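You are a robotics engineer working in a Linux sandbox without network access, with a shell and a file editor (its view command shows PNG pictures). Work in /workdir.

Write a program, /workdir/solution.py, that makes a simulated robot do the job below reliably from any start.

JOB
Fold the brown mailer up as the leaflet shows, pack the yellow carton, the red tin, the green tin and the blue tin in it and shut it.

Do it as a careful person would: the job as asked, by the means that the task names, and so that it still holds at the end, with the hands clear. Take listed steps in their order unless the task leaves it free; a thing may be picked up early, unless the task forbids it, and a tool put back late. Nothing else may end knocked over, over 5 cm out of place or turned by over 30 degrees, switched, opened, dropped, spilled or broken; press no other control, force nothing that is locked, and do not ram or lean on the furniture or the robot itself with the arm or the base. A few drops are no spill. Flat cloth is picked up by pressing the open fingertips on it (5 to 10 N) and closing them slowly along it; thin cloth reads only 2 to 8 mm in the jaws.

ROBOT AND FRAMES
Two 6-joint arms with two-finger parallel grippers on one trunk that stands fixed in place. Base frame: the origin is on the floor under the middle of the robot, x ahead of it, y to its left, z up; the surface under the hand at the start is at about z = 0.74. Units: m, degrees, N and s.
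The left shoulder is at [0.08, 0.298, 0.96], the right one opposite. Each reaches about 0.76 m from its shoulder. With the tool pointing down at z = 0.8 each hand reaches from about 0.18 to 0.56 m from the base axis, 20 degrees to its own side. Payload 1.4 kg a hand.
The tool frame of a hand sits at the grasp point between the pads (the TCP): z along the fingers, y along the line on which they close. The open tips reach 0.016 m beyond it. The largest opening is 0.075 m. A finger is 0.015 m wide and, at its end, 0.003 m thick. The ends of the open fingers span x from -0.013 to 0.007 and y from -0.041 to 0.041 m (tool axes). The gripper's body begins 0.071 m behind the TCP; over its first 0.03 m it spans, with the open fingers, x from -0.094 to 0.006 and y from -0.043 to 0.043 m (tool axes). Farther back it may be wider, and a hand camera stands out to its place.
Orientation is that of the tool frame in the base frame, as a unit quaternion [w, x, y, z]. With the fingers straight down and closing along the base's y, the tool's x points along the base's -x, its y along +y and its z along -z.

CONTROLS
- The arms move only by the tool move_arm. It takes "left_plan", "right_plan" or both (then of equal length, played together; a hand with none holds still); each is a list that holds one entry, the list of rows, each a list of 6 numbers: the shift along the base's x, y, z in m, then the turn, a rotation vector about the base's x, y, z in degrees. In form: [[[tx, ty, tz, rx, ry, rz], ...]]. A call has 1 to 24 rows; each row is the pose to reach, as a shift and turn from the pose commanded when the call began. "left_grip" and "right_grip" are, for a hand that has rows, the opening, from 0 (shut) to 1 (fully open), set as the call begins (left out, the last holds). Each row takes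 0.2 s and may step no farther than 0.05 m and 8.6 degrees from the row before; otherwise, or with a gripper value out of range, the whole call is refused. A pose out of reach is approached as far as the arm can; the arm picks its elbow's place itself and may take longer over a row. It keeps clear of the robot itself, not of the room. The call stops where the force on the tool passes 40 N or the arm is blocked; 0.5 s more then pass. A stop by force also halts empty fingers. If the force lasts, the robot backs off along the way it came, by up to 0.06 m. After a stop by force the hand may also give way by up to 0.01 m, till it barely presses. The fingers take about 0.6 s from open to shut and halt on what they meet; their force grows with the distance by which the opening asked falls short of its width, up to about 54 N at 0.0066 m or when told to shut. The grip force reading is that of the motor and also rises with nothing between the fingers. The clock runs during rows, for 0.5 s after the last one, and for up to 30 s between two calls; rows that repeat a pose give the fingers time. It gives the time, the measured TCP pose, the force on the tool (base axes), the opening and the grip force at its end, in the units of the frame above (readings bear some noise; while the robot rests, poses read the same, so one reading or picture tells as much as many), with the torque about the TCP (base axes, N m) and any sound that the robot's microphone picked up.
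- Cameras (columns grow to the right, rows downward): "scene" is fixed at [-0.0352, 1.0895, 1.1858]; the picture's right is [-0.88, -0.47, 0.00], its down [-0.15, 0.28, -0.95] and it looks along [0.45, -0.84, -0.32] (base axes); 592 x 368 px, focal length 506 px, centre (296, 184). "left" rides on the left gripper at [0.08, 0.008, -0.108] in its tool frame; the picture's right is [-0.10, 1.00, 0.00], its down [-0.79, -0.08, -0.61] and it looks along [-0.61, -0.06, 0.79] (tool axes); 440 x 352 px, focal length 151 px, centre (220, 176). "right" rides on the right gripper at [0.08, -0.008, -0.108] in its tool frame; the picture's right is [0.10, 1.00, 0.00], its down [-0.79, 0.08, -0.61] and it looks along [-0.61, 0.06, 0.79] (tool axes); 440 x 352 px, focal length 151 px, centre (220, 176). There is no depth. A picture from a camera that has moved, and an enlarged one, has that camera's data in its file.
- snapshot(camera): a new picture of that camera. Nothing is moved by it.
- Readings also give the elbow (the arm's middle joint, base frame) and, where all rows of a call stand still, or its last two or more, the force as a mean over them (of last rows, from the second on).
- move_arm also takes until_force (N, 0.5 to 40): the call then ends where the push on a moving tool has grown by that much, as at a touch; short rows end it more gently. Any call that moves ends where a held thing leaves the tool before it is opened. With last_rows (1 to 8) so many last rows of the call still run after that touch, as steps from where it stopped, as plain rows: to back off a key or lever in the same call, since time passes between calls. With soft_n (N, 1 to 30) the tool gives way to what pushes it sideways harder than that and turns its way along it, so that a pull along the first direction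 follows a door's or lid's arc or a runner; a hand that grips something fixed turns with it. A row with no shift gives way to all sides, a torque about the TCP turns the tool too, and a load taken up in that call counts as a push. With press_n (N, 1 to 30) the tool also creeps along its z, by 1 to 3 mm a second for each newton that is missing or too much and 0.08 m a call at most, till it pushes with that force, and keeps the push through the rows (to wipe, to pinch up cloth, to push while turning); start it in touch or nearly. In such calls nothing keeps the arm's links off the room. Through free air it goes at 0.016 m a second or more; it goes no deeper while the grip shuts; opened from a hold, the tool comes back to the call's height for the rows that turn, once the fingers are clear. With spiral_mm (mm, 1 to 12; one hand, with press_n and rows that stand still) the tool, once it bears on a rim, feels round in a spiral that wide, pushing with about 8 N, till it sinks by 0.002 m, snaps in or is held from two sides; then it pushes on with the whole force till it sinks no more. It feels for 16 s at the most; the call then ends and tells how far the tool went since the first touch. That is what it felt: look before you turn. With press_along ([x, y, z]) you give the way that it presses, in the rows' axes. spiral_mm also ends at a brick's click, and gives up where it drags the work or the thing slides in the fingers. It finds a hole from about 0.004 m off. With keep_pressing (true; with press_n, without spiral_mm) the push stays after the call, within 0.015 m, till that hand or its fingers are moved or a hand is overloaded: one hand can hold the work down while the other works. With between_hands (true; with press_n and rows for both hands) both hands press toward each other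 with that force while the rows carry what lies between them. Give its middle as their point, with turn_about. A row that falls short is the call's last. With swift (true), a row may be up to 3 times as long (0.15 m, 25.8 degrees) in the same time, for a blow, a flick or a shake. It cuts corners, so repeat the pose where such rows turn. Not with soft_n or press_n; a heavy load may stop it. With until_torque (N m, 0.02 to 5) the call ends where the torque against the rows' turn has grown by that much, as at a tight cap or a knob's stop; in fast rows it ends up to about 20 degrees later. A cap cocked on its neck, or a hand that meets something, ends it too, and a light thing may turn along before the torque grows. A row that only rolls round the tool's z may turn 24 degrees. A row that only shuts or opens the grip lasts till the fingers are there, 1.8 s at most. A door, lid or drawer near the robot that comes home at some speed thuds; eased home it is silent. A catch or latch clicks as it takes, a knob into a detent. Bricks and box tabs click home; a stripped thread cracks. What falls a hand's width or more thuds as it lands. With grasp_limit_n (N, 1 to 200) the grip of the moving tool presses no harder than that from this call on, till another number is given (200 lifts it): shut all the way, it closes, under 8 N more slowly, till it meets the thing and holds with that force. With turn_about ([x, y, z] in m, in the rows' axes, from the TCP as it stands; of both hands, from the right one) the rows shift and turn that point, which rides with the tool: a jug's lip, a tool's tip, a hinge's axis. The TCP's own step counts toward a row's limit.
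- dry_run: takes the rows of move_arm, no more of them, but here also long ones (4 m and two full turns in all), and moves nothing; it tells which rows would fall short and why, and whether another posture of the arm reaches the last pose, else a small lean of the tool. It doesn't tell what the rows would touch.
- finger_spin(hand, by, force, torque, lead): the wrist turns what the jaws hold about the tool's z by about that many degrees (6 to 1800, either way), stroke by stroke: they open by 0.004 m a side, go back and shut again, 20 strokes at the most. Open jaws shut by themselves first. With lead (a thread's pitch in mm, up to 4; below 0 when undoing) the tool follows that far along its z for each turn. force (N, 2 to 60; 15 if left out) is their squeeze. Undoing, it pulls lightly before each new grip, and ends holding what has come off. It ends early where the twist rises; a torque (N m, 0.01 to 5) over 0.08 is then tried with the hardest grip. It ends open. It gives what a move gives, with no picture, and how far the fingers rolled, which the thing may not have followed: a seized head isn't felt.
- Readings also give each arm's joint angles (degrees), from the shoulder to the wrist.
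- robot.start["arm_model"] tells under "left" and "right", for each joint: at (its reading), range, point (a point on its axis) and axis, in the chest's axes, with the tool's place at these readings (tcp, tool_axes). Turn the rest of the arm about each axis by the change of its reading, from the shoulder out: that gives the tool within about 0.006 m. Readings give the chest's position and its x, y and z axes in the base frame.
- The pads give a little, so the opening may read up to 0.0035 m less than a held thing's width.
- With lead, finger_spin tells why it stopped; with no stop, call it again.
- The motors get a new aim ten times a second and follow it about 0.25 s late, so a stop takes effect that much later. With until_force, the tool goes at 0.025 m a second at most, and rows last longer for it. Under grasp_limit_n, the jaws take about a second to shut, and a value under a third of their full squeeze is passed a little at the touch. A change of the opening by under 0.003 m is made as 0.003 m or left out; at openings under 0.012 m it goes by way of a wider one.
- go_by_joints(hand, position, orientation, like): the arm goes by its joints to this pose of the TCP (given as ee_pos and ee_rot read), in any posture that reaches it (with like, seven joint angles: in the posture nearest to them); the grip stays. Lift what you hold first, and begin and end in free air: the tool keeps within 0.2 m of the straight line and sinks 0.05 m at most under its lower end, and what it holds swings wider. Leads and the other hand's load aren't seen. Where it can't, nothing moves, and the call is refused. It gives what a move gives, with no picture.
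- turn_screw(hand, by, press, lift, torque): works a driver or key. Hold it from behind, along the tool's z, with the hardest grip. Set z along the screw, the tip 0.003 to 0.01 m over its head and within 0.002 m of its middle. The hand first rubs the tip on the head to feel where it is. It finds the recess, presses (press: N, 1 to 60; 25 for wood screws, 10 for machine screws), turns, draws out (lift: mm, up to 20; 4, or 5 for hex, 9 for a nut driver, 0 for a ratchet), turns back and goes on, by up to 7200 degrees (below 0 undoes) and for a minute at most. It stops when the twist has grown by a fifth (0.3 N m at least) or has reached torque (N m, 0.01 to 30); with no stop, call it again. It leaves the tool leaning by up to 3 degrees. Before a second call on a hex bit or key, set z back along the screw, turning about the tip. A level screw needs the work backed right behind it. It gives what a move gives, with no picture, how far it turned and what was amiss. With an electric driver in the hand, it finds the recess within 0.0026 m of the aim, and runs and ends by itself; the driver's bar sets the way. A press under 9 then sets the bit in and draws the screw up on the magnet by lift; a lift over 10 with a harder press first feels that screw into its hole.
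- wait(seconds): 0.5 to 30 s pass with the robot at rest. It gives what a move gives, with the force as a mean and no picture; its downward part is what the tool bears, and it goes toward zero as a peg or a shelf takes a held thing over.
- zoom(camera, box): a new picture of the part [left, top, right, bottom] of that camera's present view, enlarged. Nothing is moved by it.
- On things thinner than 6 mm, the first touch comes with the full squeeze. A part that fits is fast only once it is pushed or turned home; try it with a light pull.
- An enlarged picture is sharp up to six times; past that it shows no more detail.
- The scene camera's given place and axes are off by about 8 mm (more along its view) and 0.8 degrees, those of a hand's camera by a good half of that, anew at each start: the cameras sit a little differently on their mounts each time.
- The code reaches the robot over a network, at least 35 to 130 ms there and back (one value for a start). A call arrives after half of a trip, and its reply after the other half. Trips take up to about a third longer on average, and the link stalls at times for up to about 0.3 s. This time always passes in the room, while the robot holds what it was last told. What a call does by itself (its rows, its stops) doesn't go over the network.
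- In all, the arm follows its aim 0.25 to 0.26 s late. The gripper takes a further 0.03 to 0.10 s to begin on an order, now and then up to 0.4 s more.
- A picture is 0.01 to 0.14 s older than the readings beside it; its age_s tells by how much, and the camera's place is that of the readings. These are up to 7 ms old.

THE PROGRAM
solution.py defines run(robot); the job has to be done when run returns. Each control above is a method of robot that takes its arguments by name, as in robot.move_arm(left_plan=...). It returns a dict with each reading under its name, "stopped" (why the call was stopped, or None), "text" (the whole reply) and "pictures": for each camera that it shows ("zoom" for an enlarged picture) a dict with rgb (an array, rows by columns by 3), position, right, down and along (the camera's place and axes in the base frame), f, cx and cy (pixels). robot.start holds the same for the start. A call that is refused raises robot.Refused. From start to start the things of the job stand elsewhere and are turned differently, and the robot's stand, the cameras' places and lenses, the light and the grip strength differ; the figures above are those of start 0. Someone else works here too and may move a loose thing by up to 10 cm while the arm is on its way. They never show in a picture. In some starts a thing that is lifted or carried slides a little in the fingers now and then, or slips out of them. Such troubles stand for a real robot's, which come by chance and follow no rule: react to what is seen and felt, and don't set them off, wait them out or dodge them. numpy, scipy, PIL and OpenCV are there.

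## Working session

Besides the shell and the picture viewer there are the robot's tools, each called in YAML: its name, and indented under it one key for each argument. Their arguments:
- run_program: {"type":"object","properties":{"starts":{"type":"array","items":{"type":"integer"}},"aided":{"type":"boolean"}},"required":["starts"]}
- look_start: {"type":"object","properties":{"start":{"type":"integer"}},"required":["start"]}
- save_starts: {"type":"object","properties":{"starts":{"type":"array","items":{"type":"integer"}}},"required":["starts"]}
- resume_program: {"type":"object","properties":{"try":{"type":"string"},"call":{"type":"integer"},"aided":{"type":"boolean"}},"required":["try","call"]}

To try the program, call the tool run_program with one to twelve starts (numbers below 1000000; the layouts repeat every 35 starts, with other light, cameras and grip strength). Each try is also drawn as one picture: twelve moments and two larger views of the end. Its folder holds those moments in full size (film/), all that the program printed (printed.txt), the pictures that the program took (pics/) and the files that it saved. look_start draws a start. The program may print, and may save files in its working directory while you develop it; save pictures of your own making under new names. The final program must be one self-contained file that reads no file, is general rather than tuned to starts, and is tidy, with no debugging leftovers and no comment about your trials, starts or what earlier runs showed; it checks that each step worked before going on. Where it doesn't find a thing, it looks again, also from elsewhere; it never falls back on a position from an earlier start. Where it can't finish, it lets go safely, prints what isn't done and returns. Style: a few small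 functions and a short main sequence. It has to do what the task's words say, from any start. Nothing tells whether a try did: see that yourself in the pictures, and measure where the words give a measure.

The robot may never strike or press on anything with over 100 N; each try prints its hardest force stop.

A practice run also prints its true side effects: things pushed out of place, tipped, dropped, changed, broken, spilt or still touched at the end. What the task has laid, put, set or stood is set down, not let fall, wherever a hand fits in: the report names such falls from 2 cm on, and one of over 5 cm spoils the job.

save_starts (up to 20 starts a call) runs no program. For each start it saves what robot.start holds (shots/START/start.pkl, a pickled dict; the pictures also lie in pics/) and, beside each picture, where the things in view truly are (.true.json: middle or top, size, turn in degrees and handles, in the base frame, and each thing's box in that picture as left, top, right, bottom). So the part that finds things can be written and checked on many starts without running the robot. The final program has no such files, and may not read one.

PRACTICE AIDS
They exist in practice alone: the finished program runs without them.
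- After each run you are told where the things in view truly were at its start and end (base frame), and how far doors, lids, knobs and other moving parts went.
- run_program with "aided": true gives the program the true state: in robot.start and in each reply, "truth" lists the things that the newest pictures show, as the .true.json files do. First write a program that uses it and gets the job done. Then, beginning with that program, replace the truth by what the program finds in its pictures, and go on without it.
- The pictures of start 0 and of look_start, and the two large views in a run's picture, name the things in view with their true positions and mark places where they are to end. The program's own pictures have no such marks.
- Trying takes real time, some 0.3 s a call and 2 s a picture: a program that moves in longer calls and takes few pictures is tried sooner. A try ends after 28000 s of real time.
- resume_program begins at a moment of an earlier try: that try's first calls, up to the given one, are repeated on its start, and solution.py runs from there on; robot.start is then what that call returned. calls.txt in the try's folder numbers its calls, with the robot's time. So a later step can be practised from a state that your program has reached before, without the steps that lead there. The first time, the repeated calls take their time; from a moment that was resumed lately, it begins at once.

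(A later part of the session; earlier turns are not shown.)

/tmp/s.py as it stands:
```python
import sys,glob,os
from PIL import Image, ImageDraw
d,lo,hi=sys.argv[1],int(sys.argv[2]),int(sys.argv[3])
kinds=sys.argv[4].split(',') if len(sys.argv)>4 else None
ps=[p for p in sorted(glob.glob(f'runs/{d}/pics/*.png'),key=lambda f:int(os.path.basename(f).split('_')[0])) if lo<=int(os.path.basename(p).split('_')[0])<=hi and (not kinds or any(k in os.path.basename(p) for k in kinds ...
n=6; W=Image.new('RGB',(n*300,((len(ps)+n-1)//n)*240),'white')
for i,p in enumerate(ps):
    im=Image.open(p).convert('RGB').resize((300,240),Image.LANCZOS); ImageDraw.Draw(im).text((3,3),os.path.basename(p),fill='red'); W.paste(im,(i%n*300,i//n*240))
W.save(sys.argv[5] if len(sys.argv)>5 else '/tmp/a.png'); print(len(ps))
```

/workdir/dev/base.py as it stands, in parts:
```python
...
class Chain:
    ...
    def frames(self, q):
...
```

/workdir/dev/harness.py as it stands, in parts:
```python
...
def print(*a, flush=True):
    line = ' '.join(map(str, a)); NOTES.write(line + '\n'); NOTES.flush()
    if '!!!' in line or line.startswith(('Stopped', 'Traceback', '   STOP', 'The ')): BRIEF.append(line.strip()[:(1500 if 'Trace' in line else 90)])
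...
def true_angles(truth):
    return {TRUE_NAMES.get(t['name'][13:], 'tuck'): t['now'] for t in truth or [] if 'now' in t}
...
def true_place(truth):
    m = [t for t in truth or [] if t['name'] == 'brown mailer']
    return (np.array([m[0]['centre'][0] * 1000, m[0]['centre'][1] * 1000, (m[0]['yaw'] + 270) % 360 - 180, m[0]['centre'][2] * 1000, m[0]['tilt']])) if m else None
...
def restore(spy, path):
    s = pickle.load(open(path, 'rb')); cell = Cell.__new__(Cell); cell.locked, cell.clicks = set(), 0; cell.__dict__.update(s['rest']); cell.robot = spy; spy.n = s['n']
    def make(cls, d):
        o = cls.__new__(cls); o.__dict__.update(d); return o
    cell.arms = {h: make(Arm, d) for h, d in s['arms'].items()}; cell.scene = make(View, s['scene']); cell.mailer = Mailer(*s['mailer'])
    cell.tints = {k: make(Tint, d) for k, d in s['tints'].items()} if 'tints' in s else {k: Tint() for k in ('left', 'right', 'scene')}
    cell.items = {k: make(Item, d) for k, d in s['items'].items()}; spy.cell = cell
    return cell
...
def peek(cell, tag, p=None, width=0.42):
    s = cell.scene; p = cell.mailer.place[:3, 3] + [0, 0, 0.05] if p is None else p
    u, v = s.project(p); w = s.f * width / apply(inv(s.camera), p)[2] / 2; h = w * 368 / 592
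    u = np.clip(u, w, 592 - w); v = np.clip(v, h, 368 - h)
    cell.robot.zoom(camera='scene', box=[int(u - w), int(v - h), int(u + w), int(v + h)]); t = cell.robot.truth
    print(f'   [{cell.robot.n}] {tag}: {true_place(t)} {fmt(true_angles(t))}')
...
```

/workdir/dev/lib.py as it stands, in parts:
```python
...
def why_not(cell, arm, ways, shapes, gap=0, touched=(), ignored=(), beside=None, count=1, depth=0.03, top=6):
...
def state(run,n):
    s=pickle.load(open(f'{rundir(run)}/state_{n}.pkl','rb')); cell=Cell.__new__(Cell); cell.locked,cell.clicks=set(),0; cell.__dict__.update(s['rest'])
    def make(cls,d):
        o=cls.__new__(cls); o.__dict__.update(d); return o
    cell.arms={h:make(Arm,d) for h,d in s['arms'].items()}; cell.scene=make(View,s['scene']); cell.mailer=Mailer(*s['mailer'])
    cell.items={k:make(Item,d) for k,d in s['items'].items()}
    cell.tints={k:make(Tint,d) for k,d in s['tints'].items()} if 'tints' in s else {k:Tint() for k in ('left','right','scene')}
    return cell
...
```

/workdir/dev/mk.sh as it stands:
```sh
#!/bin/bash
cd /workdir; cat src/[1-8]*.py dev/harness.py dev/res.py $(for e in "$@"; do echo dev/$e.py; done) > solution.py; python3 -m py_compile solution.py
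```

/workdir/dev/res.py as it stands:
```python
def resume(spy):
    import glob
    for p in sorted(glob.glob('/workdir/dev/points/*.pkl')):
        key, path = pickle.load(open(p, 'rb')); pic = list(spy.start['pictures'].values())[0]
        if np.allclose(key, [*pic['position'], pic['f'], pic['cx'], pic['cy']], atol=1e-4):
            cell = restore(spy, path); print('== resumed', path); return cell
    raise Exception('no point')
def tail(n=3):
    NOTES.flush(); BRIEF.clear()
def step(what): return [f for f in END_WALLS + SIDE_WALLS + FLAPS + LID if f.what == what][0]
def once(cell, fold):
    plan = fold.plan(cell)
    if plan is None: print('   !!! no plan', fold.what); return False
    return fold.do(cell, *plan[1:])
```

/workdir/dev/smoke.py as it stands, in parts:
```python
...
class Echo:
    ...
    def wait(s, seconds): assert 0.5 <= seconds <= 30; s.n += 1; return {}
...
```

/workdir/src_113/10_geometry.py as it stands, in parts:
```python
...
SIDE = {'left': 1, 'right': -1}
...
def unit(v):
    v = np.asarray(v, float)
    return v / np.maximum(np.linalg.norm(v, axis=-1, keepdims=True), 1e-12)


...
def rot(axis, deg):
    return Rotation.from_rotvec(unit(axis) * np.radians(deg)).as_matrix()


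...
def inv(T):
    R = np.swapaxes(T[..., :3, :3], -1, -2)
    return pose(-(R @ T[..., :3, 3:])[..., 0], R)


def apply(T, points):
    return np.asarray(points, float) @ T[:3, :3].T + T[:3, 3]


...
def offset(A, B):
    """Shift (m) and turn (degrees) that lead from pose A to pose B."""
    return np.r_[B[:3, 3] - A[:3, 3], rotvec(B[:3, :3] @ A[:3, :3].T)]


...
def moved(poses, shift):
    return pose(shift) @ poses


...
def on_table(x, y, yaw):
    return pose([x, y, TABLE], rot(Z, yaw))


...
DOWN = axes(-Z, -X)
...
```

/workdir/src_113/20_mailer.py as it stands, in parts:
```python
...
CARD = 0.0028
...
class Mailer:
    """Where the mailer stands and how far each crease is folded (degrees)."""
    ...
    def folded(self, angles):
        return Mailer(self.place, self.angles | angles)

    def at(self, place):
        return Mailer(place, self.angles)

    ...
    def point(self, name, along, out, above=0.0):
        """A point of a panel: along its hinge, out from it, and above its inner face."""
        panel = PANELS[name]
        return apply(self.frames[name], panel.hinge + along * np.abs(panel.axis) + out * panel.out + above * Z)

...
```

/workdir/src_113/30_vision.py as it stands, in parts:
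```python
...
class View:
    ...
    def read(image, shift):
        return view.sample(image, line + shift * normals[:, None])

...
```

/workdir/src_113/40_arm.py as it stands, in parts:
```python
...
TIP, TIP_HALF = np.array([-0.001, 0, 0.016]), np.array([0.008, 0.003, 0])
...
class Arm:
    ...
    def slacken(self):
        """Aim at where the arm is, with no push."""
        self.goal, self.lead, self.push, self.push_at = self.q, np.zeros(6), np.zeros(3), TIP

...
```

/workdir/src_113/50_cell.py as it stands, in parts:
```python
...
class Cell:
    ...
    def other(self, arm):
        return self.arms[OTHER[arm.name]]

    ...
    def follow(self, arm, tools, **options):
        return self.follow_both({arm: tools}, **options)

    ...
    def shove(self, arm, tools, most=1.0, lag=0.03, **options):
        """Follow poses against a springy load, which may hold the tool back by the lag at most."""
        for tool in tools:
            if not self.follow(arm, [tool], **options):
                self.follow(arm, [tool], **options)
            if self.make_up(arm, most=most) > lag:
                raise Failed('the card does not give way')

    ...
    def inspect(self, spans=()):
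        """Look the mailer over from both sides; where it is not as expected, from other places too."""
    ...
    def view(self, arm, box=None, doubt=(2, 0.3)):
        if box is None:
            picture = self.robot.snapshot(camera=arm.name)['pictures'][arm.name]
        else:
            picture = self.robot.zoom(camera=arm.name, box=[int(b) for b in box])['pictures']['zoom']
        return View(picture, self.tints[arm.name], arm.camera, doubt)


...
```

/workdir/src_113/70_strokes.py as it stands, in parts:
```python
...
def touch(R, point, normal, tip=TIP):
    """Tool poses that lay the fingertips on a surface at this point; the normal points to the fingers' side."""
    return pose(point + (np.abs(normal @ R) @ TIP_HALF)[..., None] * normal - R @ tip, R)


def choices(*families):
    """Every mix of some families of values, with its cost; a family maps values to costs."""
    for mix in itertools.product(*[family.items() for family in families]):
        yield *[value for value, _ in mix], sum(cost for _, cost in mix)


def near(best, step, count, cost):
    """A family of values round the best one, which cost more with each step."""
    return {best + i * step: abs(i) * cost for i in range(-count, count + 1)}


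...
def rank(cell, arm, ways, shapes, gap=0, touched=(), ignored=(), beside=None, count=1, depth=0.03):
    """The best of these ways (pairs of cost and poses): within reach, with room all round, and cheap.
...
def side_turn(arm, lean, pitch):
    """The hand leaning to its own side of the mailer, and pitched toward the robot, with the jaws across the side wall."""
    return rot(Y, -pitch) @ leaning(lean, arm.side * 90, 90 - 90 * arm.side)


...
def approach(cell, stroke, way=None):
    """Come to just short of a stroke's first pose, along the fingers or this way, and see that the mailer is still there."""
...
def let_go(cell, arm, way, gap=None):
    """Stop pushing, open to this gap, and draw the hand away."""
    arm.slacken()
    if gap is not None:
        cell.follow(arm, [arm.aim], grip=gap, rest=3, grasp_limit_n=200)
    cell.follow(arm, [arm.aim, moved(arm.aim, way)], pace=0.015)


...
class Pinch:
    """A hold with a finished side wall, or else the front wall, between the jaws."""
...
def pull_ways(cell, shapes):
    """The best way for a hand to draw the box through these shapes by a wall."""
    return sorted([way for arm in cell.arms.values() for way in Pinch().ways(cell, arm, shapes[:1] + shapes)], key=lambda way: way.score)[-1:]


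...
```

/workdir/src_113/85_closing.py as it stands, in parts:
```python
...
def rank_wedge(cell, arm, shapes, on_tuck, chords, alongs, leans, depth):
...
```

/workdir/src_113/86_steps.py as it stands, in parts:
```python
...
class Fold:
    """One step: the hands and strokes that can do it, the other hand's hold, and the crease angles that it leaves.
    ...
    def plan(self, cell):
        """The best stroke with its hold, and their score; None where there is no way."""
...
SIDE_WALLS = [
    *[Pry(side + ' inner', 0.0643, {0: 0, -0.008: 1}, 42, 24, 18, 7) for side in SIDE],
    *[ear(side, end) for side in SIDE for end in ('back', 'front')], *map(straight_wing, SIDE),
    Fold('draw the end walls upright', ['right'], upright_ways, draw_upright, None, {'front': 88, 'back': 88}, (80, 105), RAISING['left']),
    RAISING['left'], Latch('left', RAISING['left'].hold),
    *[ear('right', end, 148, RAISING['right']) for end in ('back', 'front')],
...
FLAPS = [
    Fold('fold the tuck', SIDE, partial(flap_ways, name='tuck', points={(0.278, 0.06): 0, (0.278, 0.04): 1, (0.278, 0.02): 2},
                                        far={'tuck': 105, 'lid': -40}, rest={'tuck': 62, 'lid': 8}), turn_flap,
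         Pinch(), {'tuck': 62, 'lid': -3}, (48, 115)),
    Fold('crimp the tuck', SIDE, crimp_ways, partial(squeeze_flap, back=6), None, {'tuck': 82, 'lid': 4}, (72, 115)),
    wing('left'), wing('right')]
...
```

```bash
cd /workdir && grep -B6 -A8 "STOP 1057" runs/101_start44/notes.txt | cut -c1-200; grep -l "left the tool.*\(take_item\|set_down\)" runs/*/notes.txt; grep -h -A4 "left the tool.*\(take_item\|set_down\)" runs/*/notes.txt | cut -c1-200; awk '$1>=1050 && $1<=1062' runs/101_start44/trace.txt | cut -c1-200; ls runs/114_start32 runs/114_start33; cat runs/114_start32/notes.txt | cut -c1-250
cat > dev/e7.py <<'E'
def take_over(spy, path, angles, place):
    cell = restore(spy, path); cell.items = {}
    r = spy.wait(seconds=0.5)
    for a in cell.arms.values():
        a.read(r); a.slacken()
        x, y, z, w = Rotation.from_matrix(a.reading[:3, :3]).as_quat(); goal = moved(a.reading, 0.01 * Z)
        a.read(cell.robot.go_by_joints(hand=a.name, position=goal[:3, 3].tolist(), orientation=[w, x, y, z])); a.command = goal; a.slacken()
    done = {k: 90 for f in SIDE_WALLS if isinstance(f, Latch) for k in f.leaves}
    cell.locked = set(done); cell.mailer = Mailer(on_table(*place), done | angles)
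    cell.loose = {'lid', 'tuck', 'left wing', 'right wing'}
    cell.inspect({k: (v - 20, v + 20) for k, v in angles.items()})
    return cell
def side_peek(cell, arm, tag):
    cell.robot.snapshot(camera=cell.other(arm).name); t = dict((x['name'], x) for x in cell.robot.truth or [])
    peek(cell, tag); t.update((x['name'], x) for x in cell.robot.truth or []); t = list(t.values())
    a = true_angles(t); print('        ', tag, true_place(t), {k: round(a[k]) for k in ('lid', 'tuck') if k in a}, 'tip', arm.tip * 1000, 'gap %.1f' % (arm.gap * 1000), 'miss', offset(arm.aim, arm.tool)[:3] * 1000)
def squeeze_watch(cell, stroke, back):
    approach(cell, stroke)
    arm, steps = stroke.arm, list(zip(stroke.tools, stroke.gaps))
    for i, (tool, gap) in enumerate(steps[1:] + steps[-1:]):
        cell.shove(arm, [tool], 0.6, grip=gap, pace=0.005, rest=1)
        s = stroke.shapes[min(i + 1, len(steps) - 1)]
        side_peek(cell, arm, f'want {s.angles["lid"]:.0f} {s.angles["tuck"]:.0f} gap {gap * 1000:.0f}'); cell.view(arm)
    cell.robot.wait(seconds=8)
    for tool, gap in steps[::-1][1:back + 1]:
        cell.follow(arm, [tool], grip=gap)
    let_go(cell, arm, -0.04 * arm.tool[:3, 2])
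def experiment(spy):
    cell = take_over(spy, '/workdir/runs/114_start32/state_73.pkl', {'lid': 0, 'tuck': 62}, (0.368, -0.072, 0))
    f = step('crimp the tuck'); f.play = partial(squeeze_watch, back=6)
    once(cell, f)
    once(cell, f)
E
sh dev/mk.sh e7
```

```text
   plan left 12 12 [ 0.3  0.6 -0.7] [ 0.7  0.  -0.7]
   [1027] located red tin [306.8 373.1   0.2] err [ 6.8 -0.9] z 0.750 tilt 0
   [1044] located red tin [423.9 -51.7   5.9] err [ 5.9 -4.7] z 0.753 tilt 0
== 1044 move green tin [392.2 386.1   0.8] -> [373.7 -20.9   1. ]  (real 1806, waited 1229)
   plan left 12 6 [ 0.2  0.  -1. ] [ 0.2  0.1 -1. ]
   [1049] located green tin [391.3 385.1  -1.8] err [ 7.3 -1.9] z 0.750 tilt 0
   STOP 1057 stopped in row 6 (left hand): the held thing left the tool; the commanded pose is now the measured one take_item<move_item<pack
   [1067] located green tin [381.3 426.7   0.7] err [10.3 -1.3] z 0.750 tilt 0
   plan left 12 6 [ 0.2  0.  -1. ] [ 0.2  0.1 -1. ]
   [1071] located green tin [378.8 426.8   4.2] err [ 7.8 -1.2] z 0.750 tilt 0
   [1090] located green tin [373.1 -21.2  -5.3] err [ 4.1 -3.2] z 0.753 tilt 0
== 1090 move blue tin [ 464.3 -517.9   -4.9] -> [374.8 -79.9   1. ]  (real 1858, waited 1274)
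   plan right 12 5 [ 0.2 -0.  -1. ] [ 0.2  0.  -1. ]
   [1096] located blue tin [ 465.8 -518.4   -3.3] err [ 1.8 -5.4] z 0.750 tilt 0
   [1116] located blue tin [372.8 -79.7  -3. ] err [ 2.8 -3.7] z 0.753 tilt 0
runs/101_start44/notes.txt
   STOP 1057 stopped in row 6 (left hand): the held thing left the tool; the commanded pose is now the measured one take_item<move_item<pack
   [1067] located green tin [381.3 426.7   0.7] err [10.3 -1.3] z 0.750 tilt 0
   plan left 12 6 [ 0.2  0.  -1. ] [ 0.2  0.1 -1. ]
   [1071] located green tin [378.8 426.8   4.2] err [ 7.8 -1.2] z 0.750 tilt 0
   [1090] located green tin [373.1 -21.2  -5.3] err [ 4.1 -3.2] z 0.753 tilt 0
1050 l n1 tip[ -1.9 462.1  46.3] miss[-1.   1.4 -0.5] F[1.6 0.7 0.5] gap 70.4 lead[0. 0. 0. 0. 0. 0.] take_item<move_item<pack
1051 l n3 tip[ -1.4 462.2  33.4] miss[-0.5  1.5  0.5] F[-0.3  0.   1.5] gap 70.4 lead[0. 0. 0. 0. 0. 0.] lower<take_item<move_item
1052 l n2 tip[ -1.2 460.3  31.6] miss[-0.3 -0.5 -1.3] F[-0.3  1.   0.7] gap 70.4 lead[ 0.1 -0.1  0.3 -0.5 -0.   1. ] settle<lower<take_item
1053 l n2 tip[ -0.8 460.3  32. ] miss[-0.  -0.4 -0.9] F[ 3.2  1.4 -1.2] gap 70.4 lead[ 0.1 -0.4  0.5 -0.7 -0.   0.7] settle<lower<take_item
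1054 l n5 tip[ -0.2 460.3  13.1] miss[ 0.5 -0.4  0.3] F[-0.2  0.   2.8] gap 70.4 lead[ 0.1 -0.4  0.5 -0.7 -0.   0.7] lower<take_item<move_item
1055 l n3 tip[ -1.5 461.2   6.2] miss[-0.8  0.5 -0.7] F[-0.4 -0.9  1.7] gap 70.4 lead[ 0.1 -0.3  0.3 -0.4  0.1  0.6] lower<take_item<move_item
1056 l n6 tip[ -0.9 460.9   5.4] miss[-0.1  0.2 -1.5] F[ 0.5 -0.5 -0.3] gap 47.0 lead[ 0.1 -0.3  0.3 -0.4  0.1  0.6] take_item<move_item<pack
1057 l n6 tip[ -0.9 460.7  64.4] miss[0. 0. 0.] F[ 1.5  1.3 -2.9] gap 41.0 lead[0. 0. 0. 0. 0. 0.] take_item<move_item<pack
1059 l n26 tip[-24.7  54.1  87.9] miss[0.6 0.2 0.4] F[ 0.  -0.8  2.2] gap 0.0 lead[0. 0. 0. 0. 0. 0.] travel<move_item<pack
1060 l n4 tip[-24.8  55.1  87. ] miss[ 0.5  1.2 -0.6] F[-0.9  0.6 -0.4] gap 55.4 lead[0. 0. 0. 0. 0. 0.] release<move_item<pack
1061 l n7 tip[-25.7  54.6 159.1] miss[-0.4  0.6 -3.4] F[-1.9  2.6 -2.5] gap 55.4 lead[0. 0. 0. 0. 0. 0.] release<move_item<pack
1062 l n17 tip[-91.5 115.3 116.3] miss[-0.3  1.3 -0.4] F[ 2.2 -1.8  0.4] gap 55.4 lead[0. 0. 0. 0. 0. 0.] travel<look_at<move_item
runs/114_start32:
calls.txt
film
film.png
log.pkl
notes.txt
pics
printed.txt
solution.py
state_59.pkl
state_73.pkl
trace.txt

runs/114_start33:
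calls.txt
film
film.png
log.pkl
notes.txt
pics
printed.txt
solution.py
state_57.pkl
state_68.pkl
trace.txt
   eye left 24 None
   eye left 27 [-3.3  6.2 -8. ]
   eye left 30 [-3.3  6.2 -8. ]
   eye right 53 [-4.1 -0.3 -0.4]
   eye right 56 [-4.1 -0.3 -0.4]
   learnt 18 58 [359.7  -0.3   0.8] 
     [ 1.  -0.1  0.1 -3.6  0.8  0.2 -2.8 -1.5  1.7  0.6 -0.4 -0.2 -3.3  6.2 -6.6  0.4 -0.4 -0. ] [-3.3  6.2 -8. ] 
     [-0.9  0.1  0.3  0.2 -0.2 -5.1  2.8  1.5 -4.5 -0.6 -0.8 -0.2 -3.1 -0.3 -2.1  0.2  0.2 -0.1] [-4.1 -0.3 -0.4]
== 59 calibrated leaflet [548.6 190.7  16. ] table [130. 765.]  (real 57, waited 39)
   [68] located yellow carton [ 558.5 -199.    22.6] err [  4.5 -12. ] z 0.751 tilt 0 red tin [305.3 406.4  -2.8] err [12.3 -4.6] z 0.750 tilt 0 green tin [269.1 309.5  -1.8] err [11.1 -4.5] z 0.750 tilt 0 blue tin [ 314.9 -332.8   -0.3] err [-0.1 -9
   [73] inspect<find_things [359.9  -0.7   0.9] err [ 6.9 -8.7 -1.1] n848 s0.002 
== 73 found  (real 64, waited 45)
== end 73 real 64 waited 45 cpu 19
```

resume_program:
  try: "113_start32"
  call: 1100
  aided: true

```text
start 32: the program ran to its end; ended at 2016 s after 107 calls; force stops 0; side effects: none; picture: runs/115_start32/film.png
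truly, at the start (base frame, m): brown mailer middle [0.353, 0.008, 0.741], turned -88.0 degrees; yellow carton middle [0.554, -0.187, 0.751], turned 23.0 degrees; brown mailer inside top [0.357, 0.008, 0.743], turned -88.0 degrees; red tin middle [0.293, 0.411, 0.75], turned 39.0 degrees; green tin middle [0.258, 0.314, 0.75], turned 8.0 degrees; blue tin middle [0.315, -0.323, 0.75], turned 1.0 degrees; brown mailer left inner wall middle [0.346, 0.215, 0.741], turned to 0.0 degrees (shut 90.0, open 0.0); brown mailer right outer wall middle [0.357, -0.128, 0.741], turned to 0.0 degrees (shut 90.0, open 0.0); brown mailer right front ear middle [0.262, -0.124, 0.741], turned to -0.0 degrees (shut 90.0, open 0.0); brown mailer left wall top middle [0.347, 0.179, 0.741], turned to 0.0 degrees (shut 90.0, open 0.0); brown mailer right wall top middle [0.359, -0.164, 0.741], turned to 0.0 degrees (shut 90.0, open 0.0); brown mailer left outer wall middle [0.348, 0.144, 0.741], turned to 0.0 degrees (shut 90.0, open 0.0); brown mailer right inner wall middle [0.36, -0.199, 0.741], turned to 0.0 degrees (shut 90.0, open 0.0); brown mailer left back ear middle [0.444, 0.139, 0.741], turned to 0.0 degrees (shut 90.0, open 0.0); brown mailer front wall middle [0.257, 0.005, 0.741], turned to 0.0 degrees (shut 90.0, open 0.0); brown mailer right back ear middle [0.452, -0.118, 0.741], turned to 0.0 degrees (shut 90.0, open 0.0)
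truly, at the end (base frame, m): brown mailer middle [0.376, -0.061, 0.741], turned -93.0 degrees; yellow carton middle [0.364, -0.124, 0.754], turned -3.0 degrees; brown mailer inside top [0.38, -0.062, 0.743], turned -93.0 degrees; red tin middle [0.395, -0.037, 0.753], turned -23.0 degrees; green tin middle [0.351, -0.006, 0.753], turned -69.0 degrees; blue tin middle [0.347, -0.067, 0.753], turned 23.0 degrees; brown mailer left lid wing middle [0.43, 0.052, 0.868], turned to 0.1 degrees (shut 90.0, open 0.0); brown mailer right lid wing middle [0.419, -0.18, 0.868], turned to -1.3 degrees (shut 90.0, open 0.0); brown mailer left wall top middle [0.381, 0.039, 0.806], turned to 92.9 degrees (shut 90.0, open 0.0); brown mailer tuck flap middle [0.38, -0.062, 0.924], turned to 84.1 degrees (shut 90.0, open 0.0); brown mailer left outer wall middle [0.381, 0.042, 0.774], turned to 89.6 degrees (shut 90.0, open 0.0); brown mailer left inner wall middle [0.381, 0.035, 0.774], turned to 86.5 degrees (shut 90.0, open 0.0); brown mailer right wall top middle [0.371, -0.161, 0.806], turned to 93.1 degrees (shut 90.0, open 0.0); brown mailer lid middle [0.424, -0.064, 0.867], turned to 12.6 degrees (shut 90.0, open 0.0); brown mailer right front ear middle [0.336, -0.16, 0.773], turned to 89.6 degrees (shut 90.0, open 0.0); brown mailer right outer wall middle [0.371, -0.165, 0.774], turned to 89.6 degrees (shut 90.0, open 0.0)
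truly, parts that move: brown mailer left inner wall turns from 90 (shut) to 0 (open) degrees: 0 at the start, -0.1 to 106.4 on the way, 86.5 at the end; brown mailer right outer wall turns from 90 (shut) to 0 (open) degrees: 0 at the start, -0.2 to 90.5 on the way, 89.6 at the end; brown mailer right front ear turns from 90 (shut) to 0 (open) degrees: -0 at the start, -22.7 to 156.3 on the way, 89.6 at the end; brown mailer left wall top turns from 90 (shut) to 0 (open) degrees: 0 at the start, -0.7 to 98.9 on the way, 92.9 at the end; brown mailer right wall top turns from 90 (shut) to 0 (open) degrees: 0 at the start, 0 to 98.8 on the way, 93.1 at the end; brown mailer left outer wall turns from 90 (shut) to 0 (open) degrees: 0 at the start, -0.2 to 90.4 on the way, 89.6 at the end; brown mailer right inner wall turns from 90 (shut) to 0 (open) degrees: 0 at the start, -0.1 to 110.5 on the way, 86 at the end; brown mailer left back ear turns from 90 (shut) to 0 (open) degrees: 0 at the start, -40.8 to 148.8 on the way, 89.6 at the end
end 180 real 850 cpu 6
```

```bash
cd /workdir; grep -v "want.*: " runs/115_start32/notes.txt | cut -c1-200; python3 /tmp/s.py 115_start32 0 2000 left /tmp/a.png; python3 /tmp/s.py 115_start32 0 2000 zoom /tmp/b.png
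```

```text
   [81] inspect<take_over [367.3 -72.7  -1.2] err [  7.3 -10.7  -1.2] n774 s0.004 lid=0(-1) tuck=62(60) LI=90(86)
== 81 crimp the tuck left 10  (real 786, waited 3)
   [86] approach<squeeze_watch [369.8 -72.1  -1.2] err [  9.8 -10.1  -1.2] n377 s0.007 LI=90(86)
   [130] inspect<do [380.1 -73.1  -4.3] err [  8.1 -10.1  -1.3] n757 s0.006 lid=14(13) tuck=73(72) LW=1(0) LI=90(86) RW=-1(-1)
== 130 crimp the tuck left 12  (real 819, waited 34)
   [135] approach<squeeze_watch [380.6 -72.9  -4.3] err [ 8.6 -9.9 -1.3] n331 s0.009 LI=90(86)
   [180] inspect<do [383.5 -71.4  -4. ] err [  7.5 -10.4  -1. ] n747 s0.007 lid=14(13) tuck=85(84) LW=1(0) RW=-0(-1)
== end 180 real 850 waited 63 cpu 6
19
20
```

View /tmp/a.png

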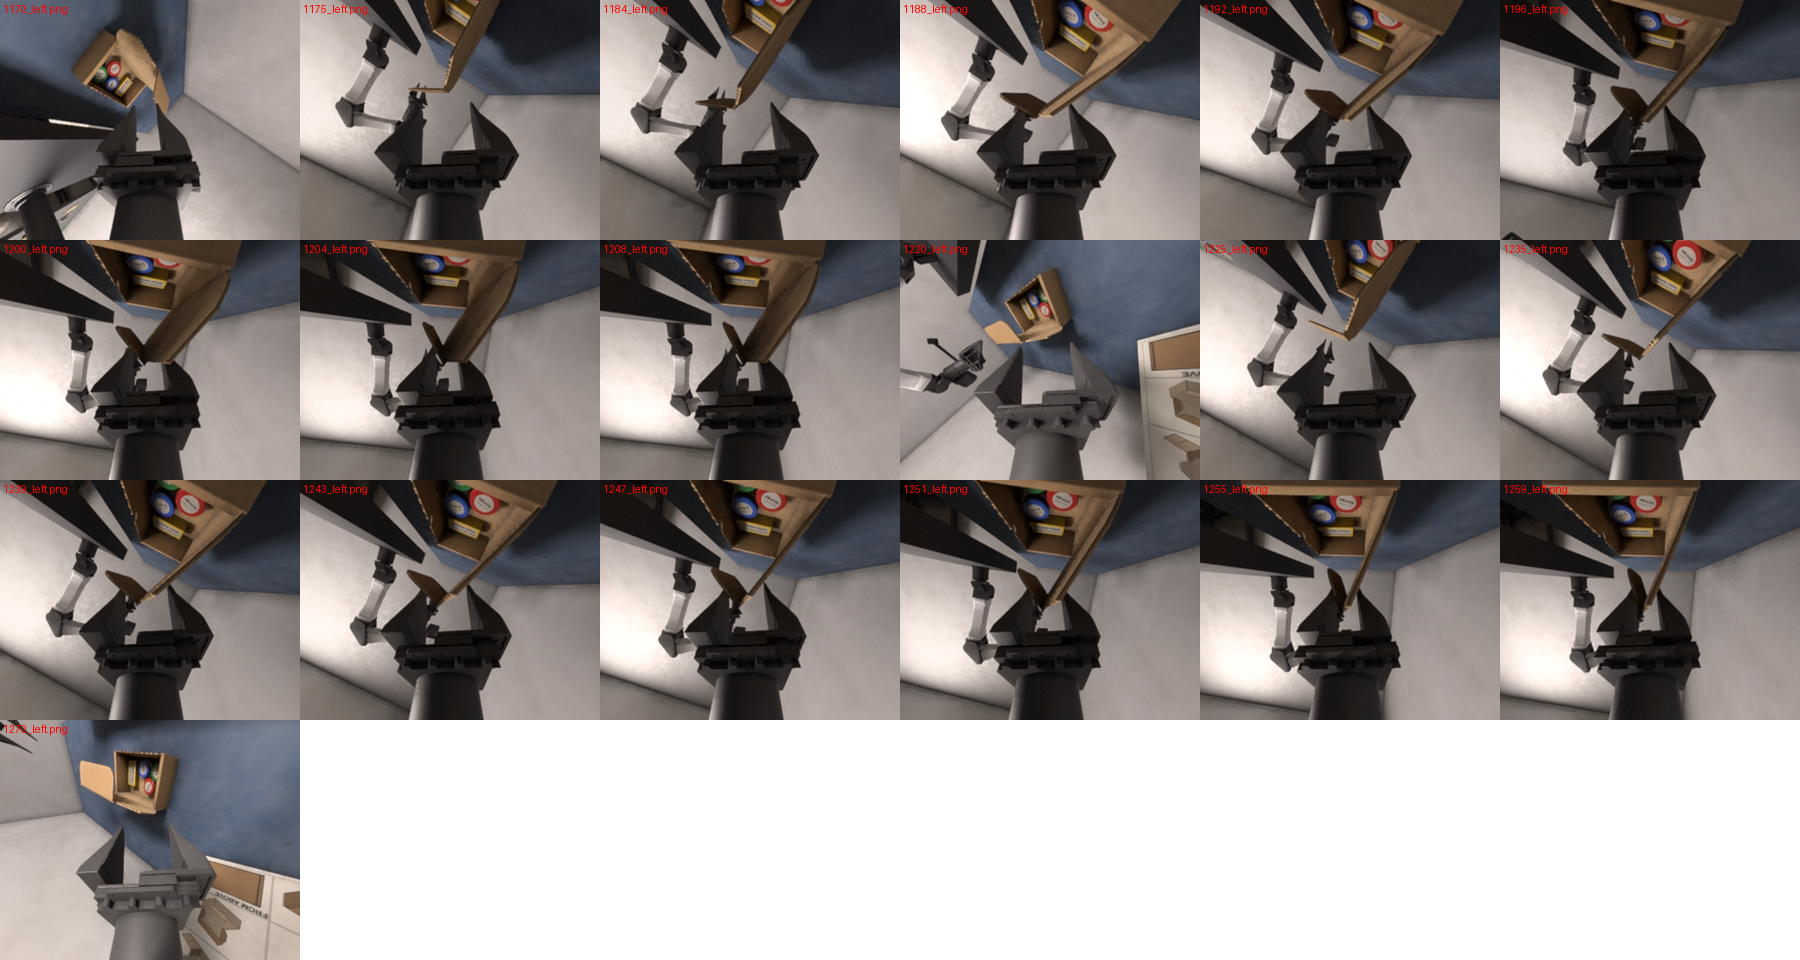

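```bash
cd /workdir && grep "want.*{" runs/115_start32/notes.txt | cut -c1-200; sed -n '/^def flap_ways/,/^def side_angles/p' src/80_folding.py | head -70; grep -n "^def " src/80_folding.py
```

```text
         want 0 62 gap 71 [360. -62.   0. 741.   0.] {'lid': 3, 'tuck': 60} tip [429.3 -11.  928.6] gap 70.3 miss [ 1.1  0.3 -0.7]
         want 18 70 gap 67 [359. -62.   1. 742.   0.] {'lid': 21, 'tuck': 65} tip [383.2 -13.  911. ] gap 66.3 miss [-0.1 -2.6  3.5]
         want 20 88 gap 59 [359. -62.   1. 741.   0.] {'lid': 25, 'tuck': 82} tip [376.6 -12.4 903.8] gap 59.4 miss [-3.8 -2.   4.1]
         want 20 105 gap 51 [361. -62.   0. 741.   0.] {'lid': 27, 'tuck': 100} tip [377.7 -10.9 898.2] gap 50.5 miss [-5.  -0.5  4. ]
         want 16 122 gap 41 [378. -65.  -6. 741.   0.] {'lid': 30, 'tuck': 103} tip [391.  -11.9 894.9] gap 40.8 miss [-1.8 -1.3  2.1]
         want 12 138 gap 31 [381. -66.  -7. 741.   0.] {'lid': 28, 'tuck': 121} tip [400.8 -12.7 895.7] gap 31.0 miss [-2.3 -1.9  3.7]
         want 12 138 gap 31 [381. -66.  -7. 741.   0.] {'lid': 28, 'tuck': 121} tip [400.8 -12.7 895.7] gap 31.0 miss [-2.3 -1.9  3.7]
         want 14 73 gap 66 [373. -63.  -3. 741.   0.] {'lid': 16, 'tuck': 77} tip [406.1 -24.4 914.9] gap 66.1 miss [-0.9  0.4  1.4]
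         want 18 81 gap 62 [373. -63.  -3. 741.   0.] {'lid': 21, 'tuck': 84} tip [395.3 -24.  904.8] gap 62.2 miss [-1.3  0.1  1.1]
         want 20 88 gap 59 [373. -63.  -3. 741.   0.] {'lid': 22, 'tuck': 90} tip [392.4 -25.2 901.8] gap 59.2 miss [-1.3 -1.4  2.3]
         want 20 105 gap 51 [373. -63.  -3. 741.   0.] {'lid': 24, 'tuck': 105} tip [392.  -24.7 897.8] gap 51.4 miss [-4.2 -0.7  3.7]
         want 16 122 gap 41 [384. -66.  -6. 741.   0.] {'lid': 23, 'tuck': 116} tip [405.9 -27.6 894.9] gap 42.4 miss [-0.2 -2.8  2.2]
         want 14 138 gap 31 [382. -66.  -6. 741.   0.] {'lid': 21, 'tuck': 140} tip [415.1 -26.5 891.1] gap 29.5 miss [ 1.3 -1.2  0.3]
         want 14 138 gap 31 [382. -66.  -6. 741.   0.] {'lid': 21, 'tuck': 140} tip [415.1 -26.3 891.2] gap 29.7 miss [ 1.3 -1.1  0.5]
def flap_ways(cell, arm, name, points, far, rest):
    """Ways to pinch a wing or the tuck at one of these points of the blank, to turn it to the far angles, and back to rest."""
    mailer = cell.mailer
    shapes = [mailer] + [mailer.folded({hinge: np.interp(step, (0, 4, 6), (mailer.angles[hinge], far[hinge], rest[hinge])) for hinge in far})
                         for step in range(7)]
    ways = []
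    for (u, v), slant, sign, cost in choices(points, near(45, 15, 4, 0.5), {1: 0, -1: 0}):
        z = rot(Z, slant * arm.side) @ -X
        R = axes(z, np.cross(sign * Z, z))
        grip = pose([u, v * arm.side, CARD / 2] - R @ TIP, R)
        ways.append((cost, [mailer.frames[name] @ grip @ pose(-0.037 * Z)] + [shape.frames[name] @ grip for shape in shapes[1:]]))
    return rank(cell, arm, ways, shapes, [0.03, 0.03] + [0.003] * 6, ignored=[name], count=4)


def turn_flap(cell, stroke):
    approach(cell, stroke)
    arm, tools = stroke.arm, stroke.tools
    cell.follow(arm, tools[1:2], rest=1)
    cell.follow(arm, tools[1:2], grip=0, rest=4, grasp_limit_n=40)
    cell.shove(arm, tools[2:6], 0.5)
    cell.robot.wait(seconds=8)
    cell.shove(arm, tools[6:], 0.5)
    let_go(cell, arm, -0.05 * arm.tool[:3, 2], 0.03)


# Raising a side, step by step: the angles of its outer, top and inner creases, how far from the inner crease the
# fingertips touch, the hand's lean, and its push (N). The fingers let it spring back once, to set on near the crease.
RAISE = [(4, 2, 38, 0.036, 54, 0), (13, 6, 46, 0.036, 54, 0), (26, 9, 48, 0.037, 52, 0), (48, 8, 40, 0.04, 48, 0), (72, 6, 32, 0.043, 44, 0),
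         (28, 2, 22, 0.009, 54, 0), (58, 4, 24, 0.009, 44, 0), (80, 5, 28, 0.009, 35, 0), (90, 8, 36, 0.009, 30, 4),
         (90, 25, 38, 0.009, 26, 10), (90, 50, 40, 0.009, 20, 14), (90, 75, 42, 0.009, 14, 14), (90, 90, 45, 0.009, 10, 12)]
# Rolling it over with the jaws astride: the same, but with the air at the outer fingertip in place of a push.
ROLL = [(68, 62, 28, 0.044, 36, 0.014), (80, 60, 27, 0.044, 36, 0.001), (90, 60, 27, 0.044, 30, 0), (90, 72, 34, 0.044, 25, 0),
        (90, 80, 42, 0.044, 21, 0), (90, 85, 52, 0.048, 16, 0), (90, 87, 63, 0.053, 10, 0), (90, 87, 74, 0.058, 2, 0),
        (90, 90, 90, 0.058, 0, 0)]


def side_angles(side, outer, top, inner):
5:def pry_ways(cell, arm, name, width, alongs, best):
21:def pry_up(cell, stroke, force):
41:def lay_on(shape, name, turn, along, out):
50:def skim(mailer, turn, u, v):
55:def front_wall_ways(cell, arm):
72:def lid_lift_ways(cell, arm):
85:def back_wall_ways(cell, arm):
99:def ear_ways(cell, arm, end, far):
115:def upright_ways(cell, arm):
119:def draw_upright(cell, hold):
125:def sweep(cell, stroke, free, back, most=0.5, way=None, lag=0.03, seconds=9):
137:def flap_ways(cell, arm, name, points, far, rest):
151:def turn_flap(cell, stroke):
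173:def side_angles(side, outer, top, inner):
177:def side_shape(mailer, side, outer, top, inner):
182:def rank_side(cell, arm, ways, shapes, gaps=0):
187:def side_raise_ways(cell, arm):
199:def raise_side(cell, stroke):
213:def side_roll_ways(cell, arm):
231:def squeeze_side(cell, stroke):
248:def prop_ways(cell, arm, side, beside):
259:def prop_side(cell, stroke, hold):
280:def press_ridge(cell, stroke, across):
290:def roll_side(cell, stroke, hold):
```

```bash
cd /workdir && cat > /tmp/t1.py <<'E'
exec(open('/workdir/dev/lib.py').read())
import time
cell=state('115_start32',81)
def ways_for(steps, first):
    def wedge2(mailer, steps):
        lid, tuck = mailer.angles['lid'], mailer.angles['tuck']
        steps = [(lid, tuck), (lid, tuck), (max(lid, first), tuck + 8)] + steps
        shapes = [mailer.folded({'lid': a, 'tuck': b}) for a, b in steps]
        on_tuck, on_lid = (np.array([shape.point(name, 0, out, -CARD / 2) for shape in shapes]) for name, out in (('tuck', 0.04), ('lid', 0.085)))
        chords = on_lid - on_tuck
        chords[:2] = chords[2] + 0.004 * unit(chords[2])
        return shapes, on_tuck, chords
    return lambda cell, arm: rank_wedge(cell, arm, *wedge2(cell.mailer, steps), near(0.05, 0.012, 1, 1), near(60, 6, 4, 0.5), 0.075)
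M=cell.mailer
for name,steps,first in [('now',[(20, 88), (20, 105), (16, 122), (12, 138)],18),('up',[(16, 88), (12, 105), (6, 122), (2, 138)],16),('up2',[(12, 88), (8, 105), (3, 122), (0, 138)],12)]:
  for lid in (0,14,25):
    for hold in (None,Pinch()):
        out=[]
        for pl in [(0.36,-0.07,0),(0.38,-0.07,0),(0.34,-0.07,0),(0.36,-0.03,0),(0.36,-0.11,0),(0.4,-0.07,0)]:
            cell.mailer=M.at(on_table(*pl)).folded({'lid':lid})
            f=Fold('c',SIDE,ways_for(steps,first),None,hold,{'tuck':82},(72,115)); p=f.plan(cell)
            out.append('-' if p is None else f'{p[1].arm.name[0]}{p[1].score:.0f}'+(f'/{p[2].score:.0f}' if p[2] else ''))
        print(name,lid,'hold' if hold else '',out)
for lid in (0,10,15,20,25,30):
    cell.mailer=M.at(on_table(0.36,-0.07,0)).folded({'lid':lid,'tuck':80})
    print(lid,[(lambda p:'-' if p is None else f'{p[1].arm.name[0]}{p[1].score:.0f}'+(f'/{p[2].score:.0f}' if p[2] else ''))(f.plan(cell)) for f in FLAPS], [round(w.score) for w in pull_ways(cell,[cell.mailer]*3)])
E
python3 /tmp/t1.py
```

```text
now 0  ['l12', 'l10', 'l12', 'l10', 'l12', 'l7']
now 0 hold ['-', '-', '-', '-', '-', '-']
now 14  ['l12', 'l12', 'l12', 'l12', 'l12', 'l12']
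now 14 hold ['-', '-', '-', '-', '-', '-']
now 25  ['l12', 'l12', 'l12', 'l12', 'l12', 'l12']
now 25 hold ['-', '-', '-', '-', '-', '-']
up 0  ['l11', 'l10', 'l12', 'l10', 'l11', 'l6']
up 0 hold ['l11/-5', 'l10/-5', 'l12/-4', 'l10/-4', 'l11/-7', 'l6/-6']
up 14  ['l12', 'l12', 'l12', 'l12', 'l12', 'l11']
up 14 hold ['-', '-', '-', '-', '-', '-']
up 25  ['l12', 'l12', 'l12', 'l12', 'l12', 'l12']
up 25 hold ['-', '-', '-', '-', '-', '-']
up2 0  ['l10', 'l10', 'l12', 'l7', 'l10', 'l2']
up2 0 hold ['l10/-1', 'l10/-1', 'l12/-1', 'l7/-1', 'l10/-1', 'l2/-1']
up2 14  ['l12', 'l12', 'l12', 'l12', 'l12', 'l10']
up2 14 hold ['l12/-4', 'l12/-4', 'l12/-4', 'l12/-4', 'l12/-4', 'l10/-4']
up2 25  ['l12', 'l12', 'l12', 'l12', 'l12', 'l12']
up2 25 hold ['-', '-', '-', '-', '-', '-']
0 ['l12/3', 'l12', 'l9/3', 'r12/5'] [5]
10 ['-', 'l12', 'l6/2', 'r12/3'] [3]
15 ['-', 'l12', 'l6/-6', 'r12/-6'] [-6]
20 ['-', 'l12', '-', '-'] []
25 ['-', 'l12', '-', '-'] []
30 ['-', 'l12', '-', '-'] []
```

```bash
cd /workdir && cat > /tmp/t2.py <<'E'
exec(open('/tmp/t1.py').read().split("M=cell.mailer")[0])
M=cell.mailer
def pw(self, cell, arm, shapes, beside=None):
    grips = [(cost, side_turn(arm, 0, pitch), (along, arm.side * 0.0998, 0.014+max(pitch-28,0)/2000)) for along, pitch, cost in
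       choices(near(0, 0.0125, 3, 1.5), {0: 0, 7: 1, 14: 2, 21: 3.5, 28: 5, 35:7, 42:9, 49:11})]
    grips += [(cost + 5, rot(X, -arm.side * tilt) @ rot(Z, spin) @ DOWN, (-0.0645, arm.side * along, 0.028 + abs(tilt) / 5000))
              for along, tilt, spin, cost in choices(near(0.035, 0.015, 2, 0.5), near(10, 10, 4, 0.5), {90: 0, -90: 0})]
    shapes = shapes[:1] + shapes + shapes[-1:]
    places = np.array([shape.frames['back'] for shape in shapes]) @ inv(Mailer(np.eye(4), {'back': 90}).frames['back'])
    ways=[]
    for cost,R,point in grips:
        tools=places @ touch(R, np.array(point), Z)
        tools[[0,-1]]=moved(tools[[0,-1]], (0.067+0.008-point[2])*Z)
        ways.append((cost,tools))
    if DEBUG: why_not(cell,arm,ways,shapes,0.026,ignored=[arm.name + ' back ear'],beside=beside)
    return rank(cell, arm, ways, shapes, 0.026, ignored=[arm.name + ' back ear'], beside=beside)
Pinch.ways=pw; DEBUG=0
def d(p):
    if p is None: return '-'
    s=f'{p[1].arm.name[0]}{p[1].score:.0f}'
    if p[2]: T=inv(p[2].place)@p[2].tools[1]; s+=f'/{p[2].score:.0f} {np.round(apply(T,TIP)*1000)} z{np.round(T[:3,2],2)}'
    return s
for lid in (0,10,15,20,25,30,35):
    cell.mailer=M.at(on_table(0.36,-0.07,0)).folded({'lid':lid,'tuck':70})
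    print(lid,[d(f.plan(cell)) for f in FLAPS], [round(w.score) for w in pull_ways(cell,[cell.mailer]*3)])
    for name,steps,first in [('now',[(20, 88), (20, 105), (16, 122), (12, 138)],18),('up',[(16, 88), (12, 105), (6, 122), (2, 138)],16)]:
        print('     ',name,d(Fold('c',SIDE,ways_for(steps,first),None,Pinch(),{'tuck':82},(72,115)).plan(cell)))
DEBUG=1
cell.mailer=M.at(on_table(0.36,-0.07,0)).folded({'lid':30,'tuck':70}); pull_ways(cell,[cell.mailer]*1)
E
python3 /tmp/t2.py
```

```text
0 ['l12/3 [-64. -35.  44.] z[-0.    0.77 -0.64]', 'l12', 'l9/3 [-64. -35.  44.] z[-0.    0.77 -0.64]', 'r12/4 [-64.  35.  41.] z[-0.   -0.64 -0.77]'] [4]
      now -
      up l12/-3 [-64. -20.  35.] z[-0.    0.34 -0.94]
10 ['l12/-1 [-64. -35.  44.] z[-0.    0.77 -0.64]', 'l12', 'l6/-1 [-64. -35.  44.] z[-0.    0.77 -0.64]', 'r12/-1 [-64.  50.  41.] z[-0.   -0.64 -0.77]'] [2]
      now -
      up -
15 ['-', 'l12', 'l6/-5 [-64. -20.  35.] z[-0.   -0.34 -0.94]', '-'] [-1]
      now -
      up -
20 ['-', 'l12', '-', '-'] []
      now -
      up -
25 ['-', 'l12', '-', '-'] []
      now -
      up -
30 ['-', 'l12', '-', '-'] []
      now -
      up -
35 ['-', 'l12', '-', '-'] []
      now -
      up -
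146 ways 90 in reach; best reach 63.39577822857852
40 cost 3.0 reach 23 [-0.  0. -1.] [-1.  0.  0.] [(('lid', 0), np.float64(-8.4)), (('lid', 3), np.float64(-8.4)), (('left wing', 3), np.float64(-8.4)), (('left wing', 0), np.float64(-8.4))]
50 cost 6.5 reach 40 [ 0.24  0.   -0.97] [-0.97  0.   -0.24] [(('lid', 0), np.float64(-8.5)), (('lid', 3), np.float64(-8.5)), (('left wing', 3), np.float64(-8.4)), (('left wing', 0), np.float64(-8.4))]
143 cost 7.5 reach 45 [-0.   -0.64 -0.77] [-0.    0.77 -0.64] [(('tuck', 1), np.float64(-11.0)), (('tuck', 2), np.float64(-11.0)), (('tuck', 3), np.float64(-8.8)), (('tuck', 0), np.float64(-8.8))]
41 cost 4.0 reach 32 [ 0.12  0.   -0.99] [-0.99  0.   -0.12] [(('left wing', 0), np.float64(-11.0)), (('left wing', 3), np.float64(-11.0)), (('lid', 3), np.float64(-10.9)), (('lid', 0), np.float64(-10.9))]
49 cost 5.5 reach 30 [ 0.12  0.   -0.99] [-0.99  0.   -0.12] [(('lid', 1), np.float64(-11.0)), (('lid', 2), np.float64(-11.0)), (('left wing', 2), np.float64(-10.9)), (('left wing', 1), np.float64(-10.9))]
21 cost 8.5 reach 53 [ 0.57  0.   -0.82] [-0.82  0.   -0.57] [(('tuck', 1), np.float64(-11.0)), (('tuck', 2), np.float64(-11.0)), (('tuck', 3), np.float64(-9.8)), (('tuck', 0), np.float64(-9.8))]
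146 ways 114 in reach; best reach 50.474758498307025
141 cost 7.0 reach 13 [-0.    0.5  -0.87] [0.   0.87 0.5 ] [(('right front ear', 1), np.float64(-5.1)), (('right front ear', 2), np.float64(-5.1)), (('right inner', 1), np.float64(-4.9)), (('right inner', 2), np.float64(-4.9))]
145 cost 8.0 reach 23 [-0.    0.77 -0.64] [0.   0.64 0.77] [(('right outer', 2), np.float64(-6.4)), (('right outer', 1), np.float64(-6.4)), (('right front ear', 1), np.float64(-4.1)), (('right front ear', 2), np.float64(-4.1))]
125 cost 7.0 reach 13 [-0.    0.64 -0.77] [0.   0.77 0.64] [(('right outer', 2), np.float64(-6.8)), (('right outer', 1), np.float64(-6.8)), (('right inner', 1), np.float64(-5.7)), (('right inner', 2), np.float64(-5.7))]
143 cost 7.5 reach 18 [-0.    0.64 -0.77] [0.   0.77 0.64] [(('right top', 2), np.float64(-7.1)), (('right top', 1), np.float64(-7.1)), (('right inner', 1), np.float64(-5.3)), (('right inner', 2), np.float64(-5.3))]
139 cost 6.5 reach 7 [-0.    0.34 -0.94] [0.   0.94 0.34] [(('right top', 2), np.float64(-7.2)), (('right top', 1), np.float64(-7.2)), (('right outer', 1), np.float64(-5.2)), (('right outer', 2), np.float64(-5.2))]
123 cost 6.5 reach 8 [-0.    0.5  -0.87] [0.   0.87 0.5 ] [(('right top', 2), np.float64(-7.6)), (('right top', 1), np.float64(-7.6)), (('right outer', 1), np.float64(-7.5)), (('right outer', 2), np.float64(-7.5))]
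```

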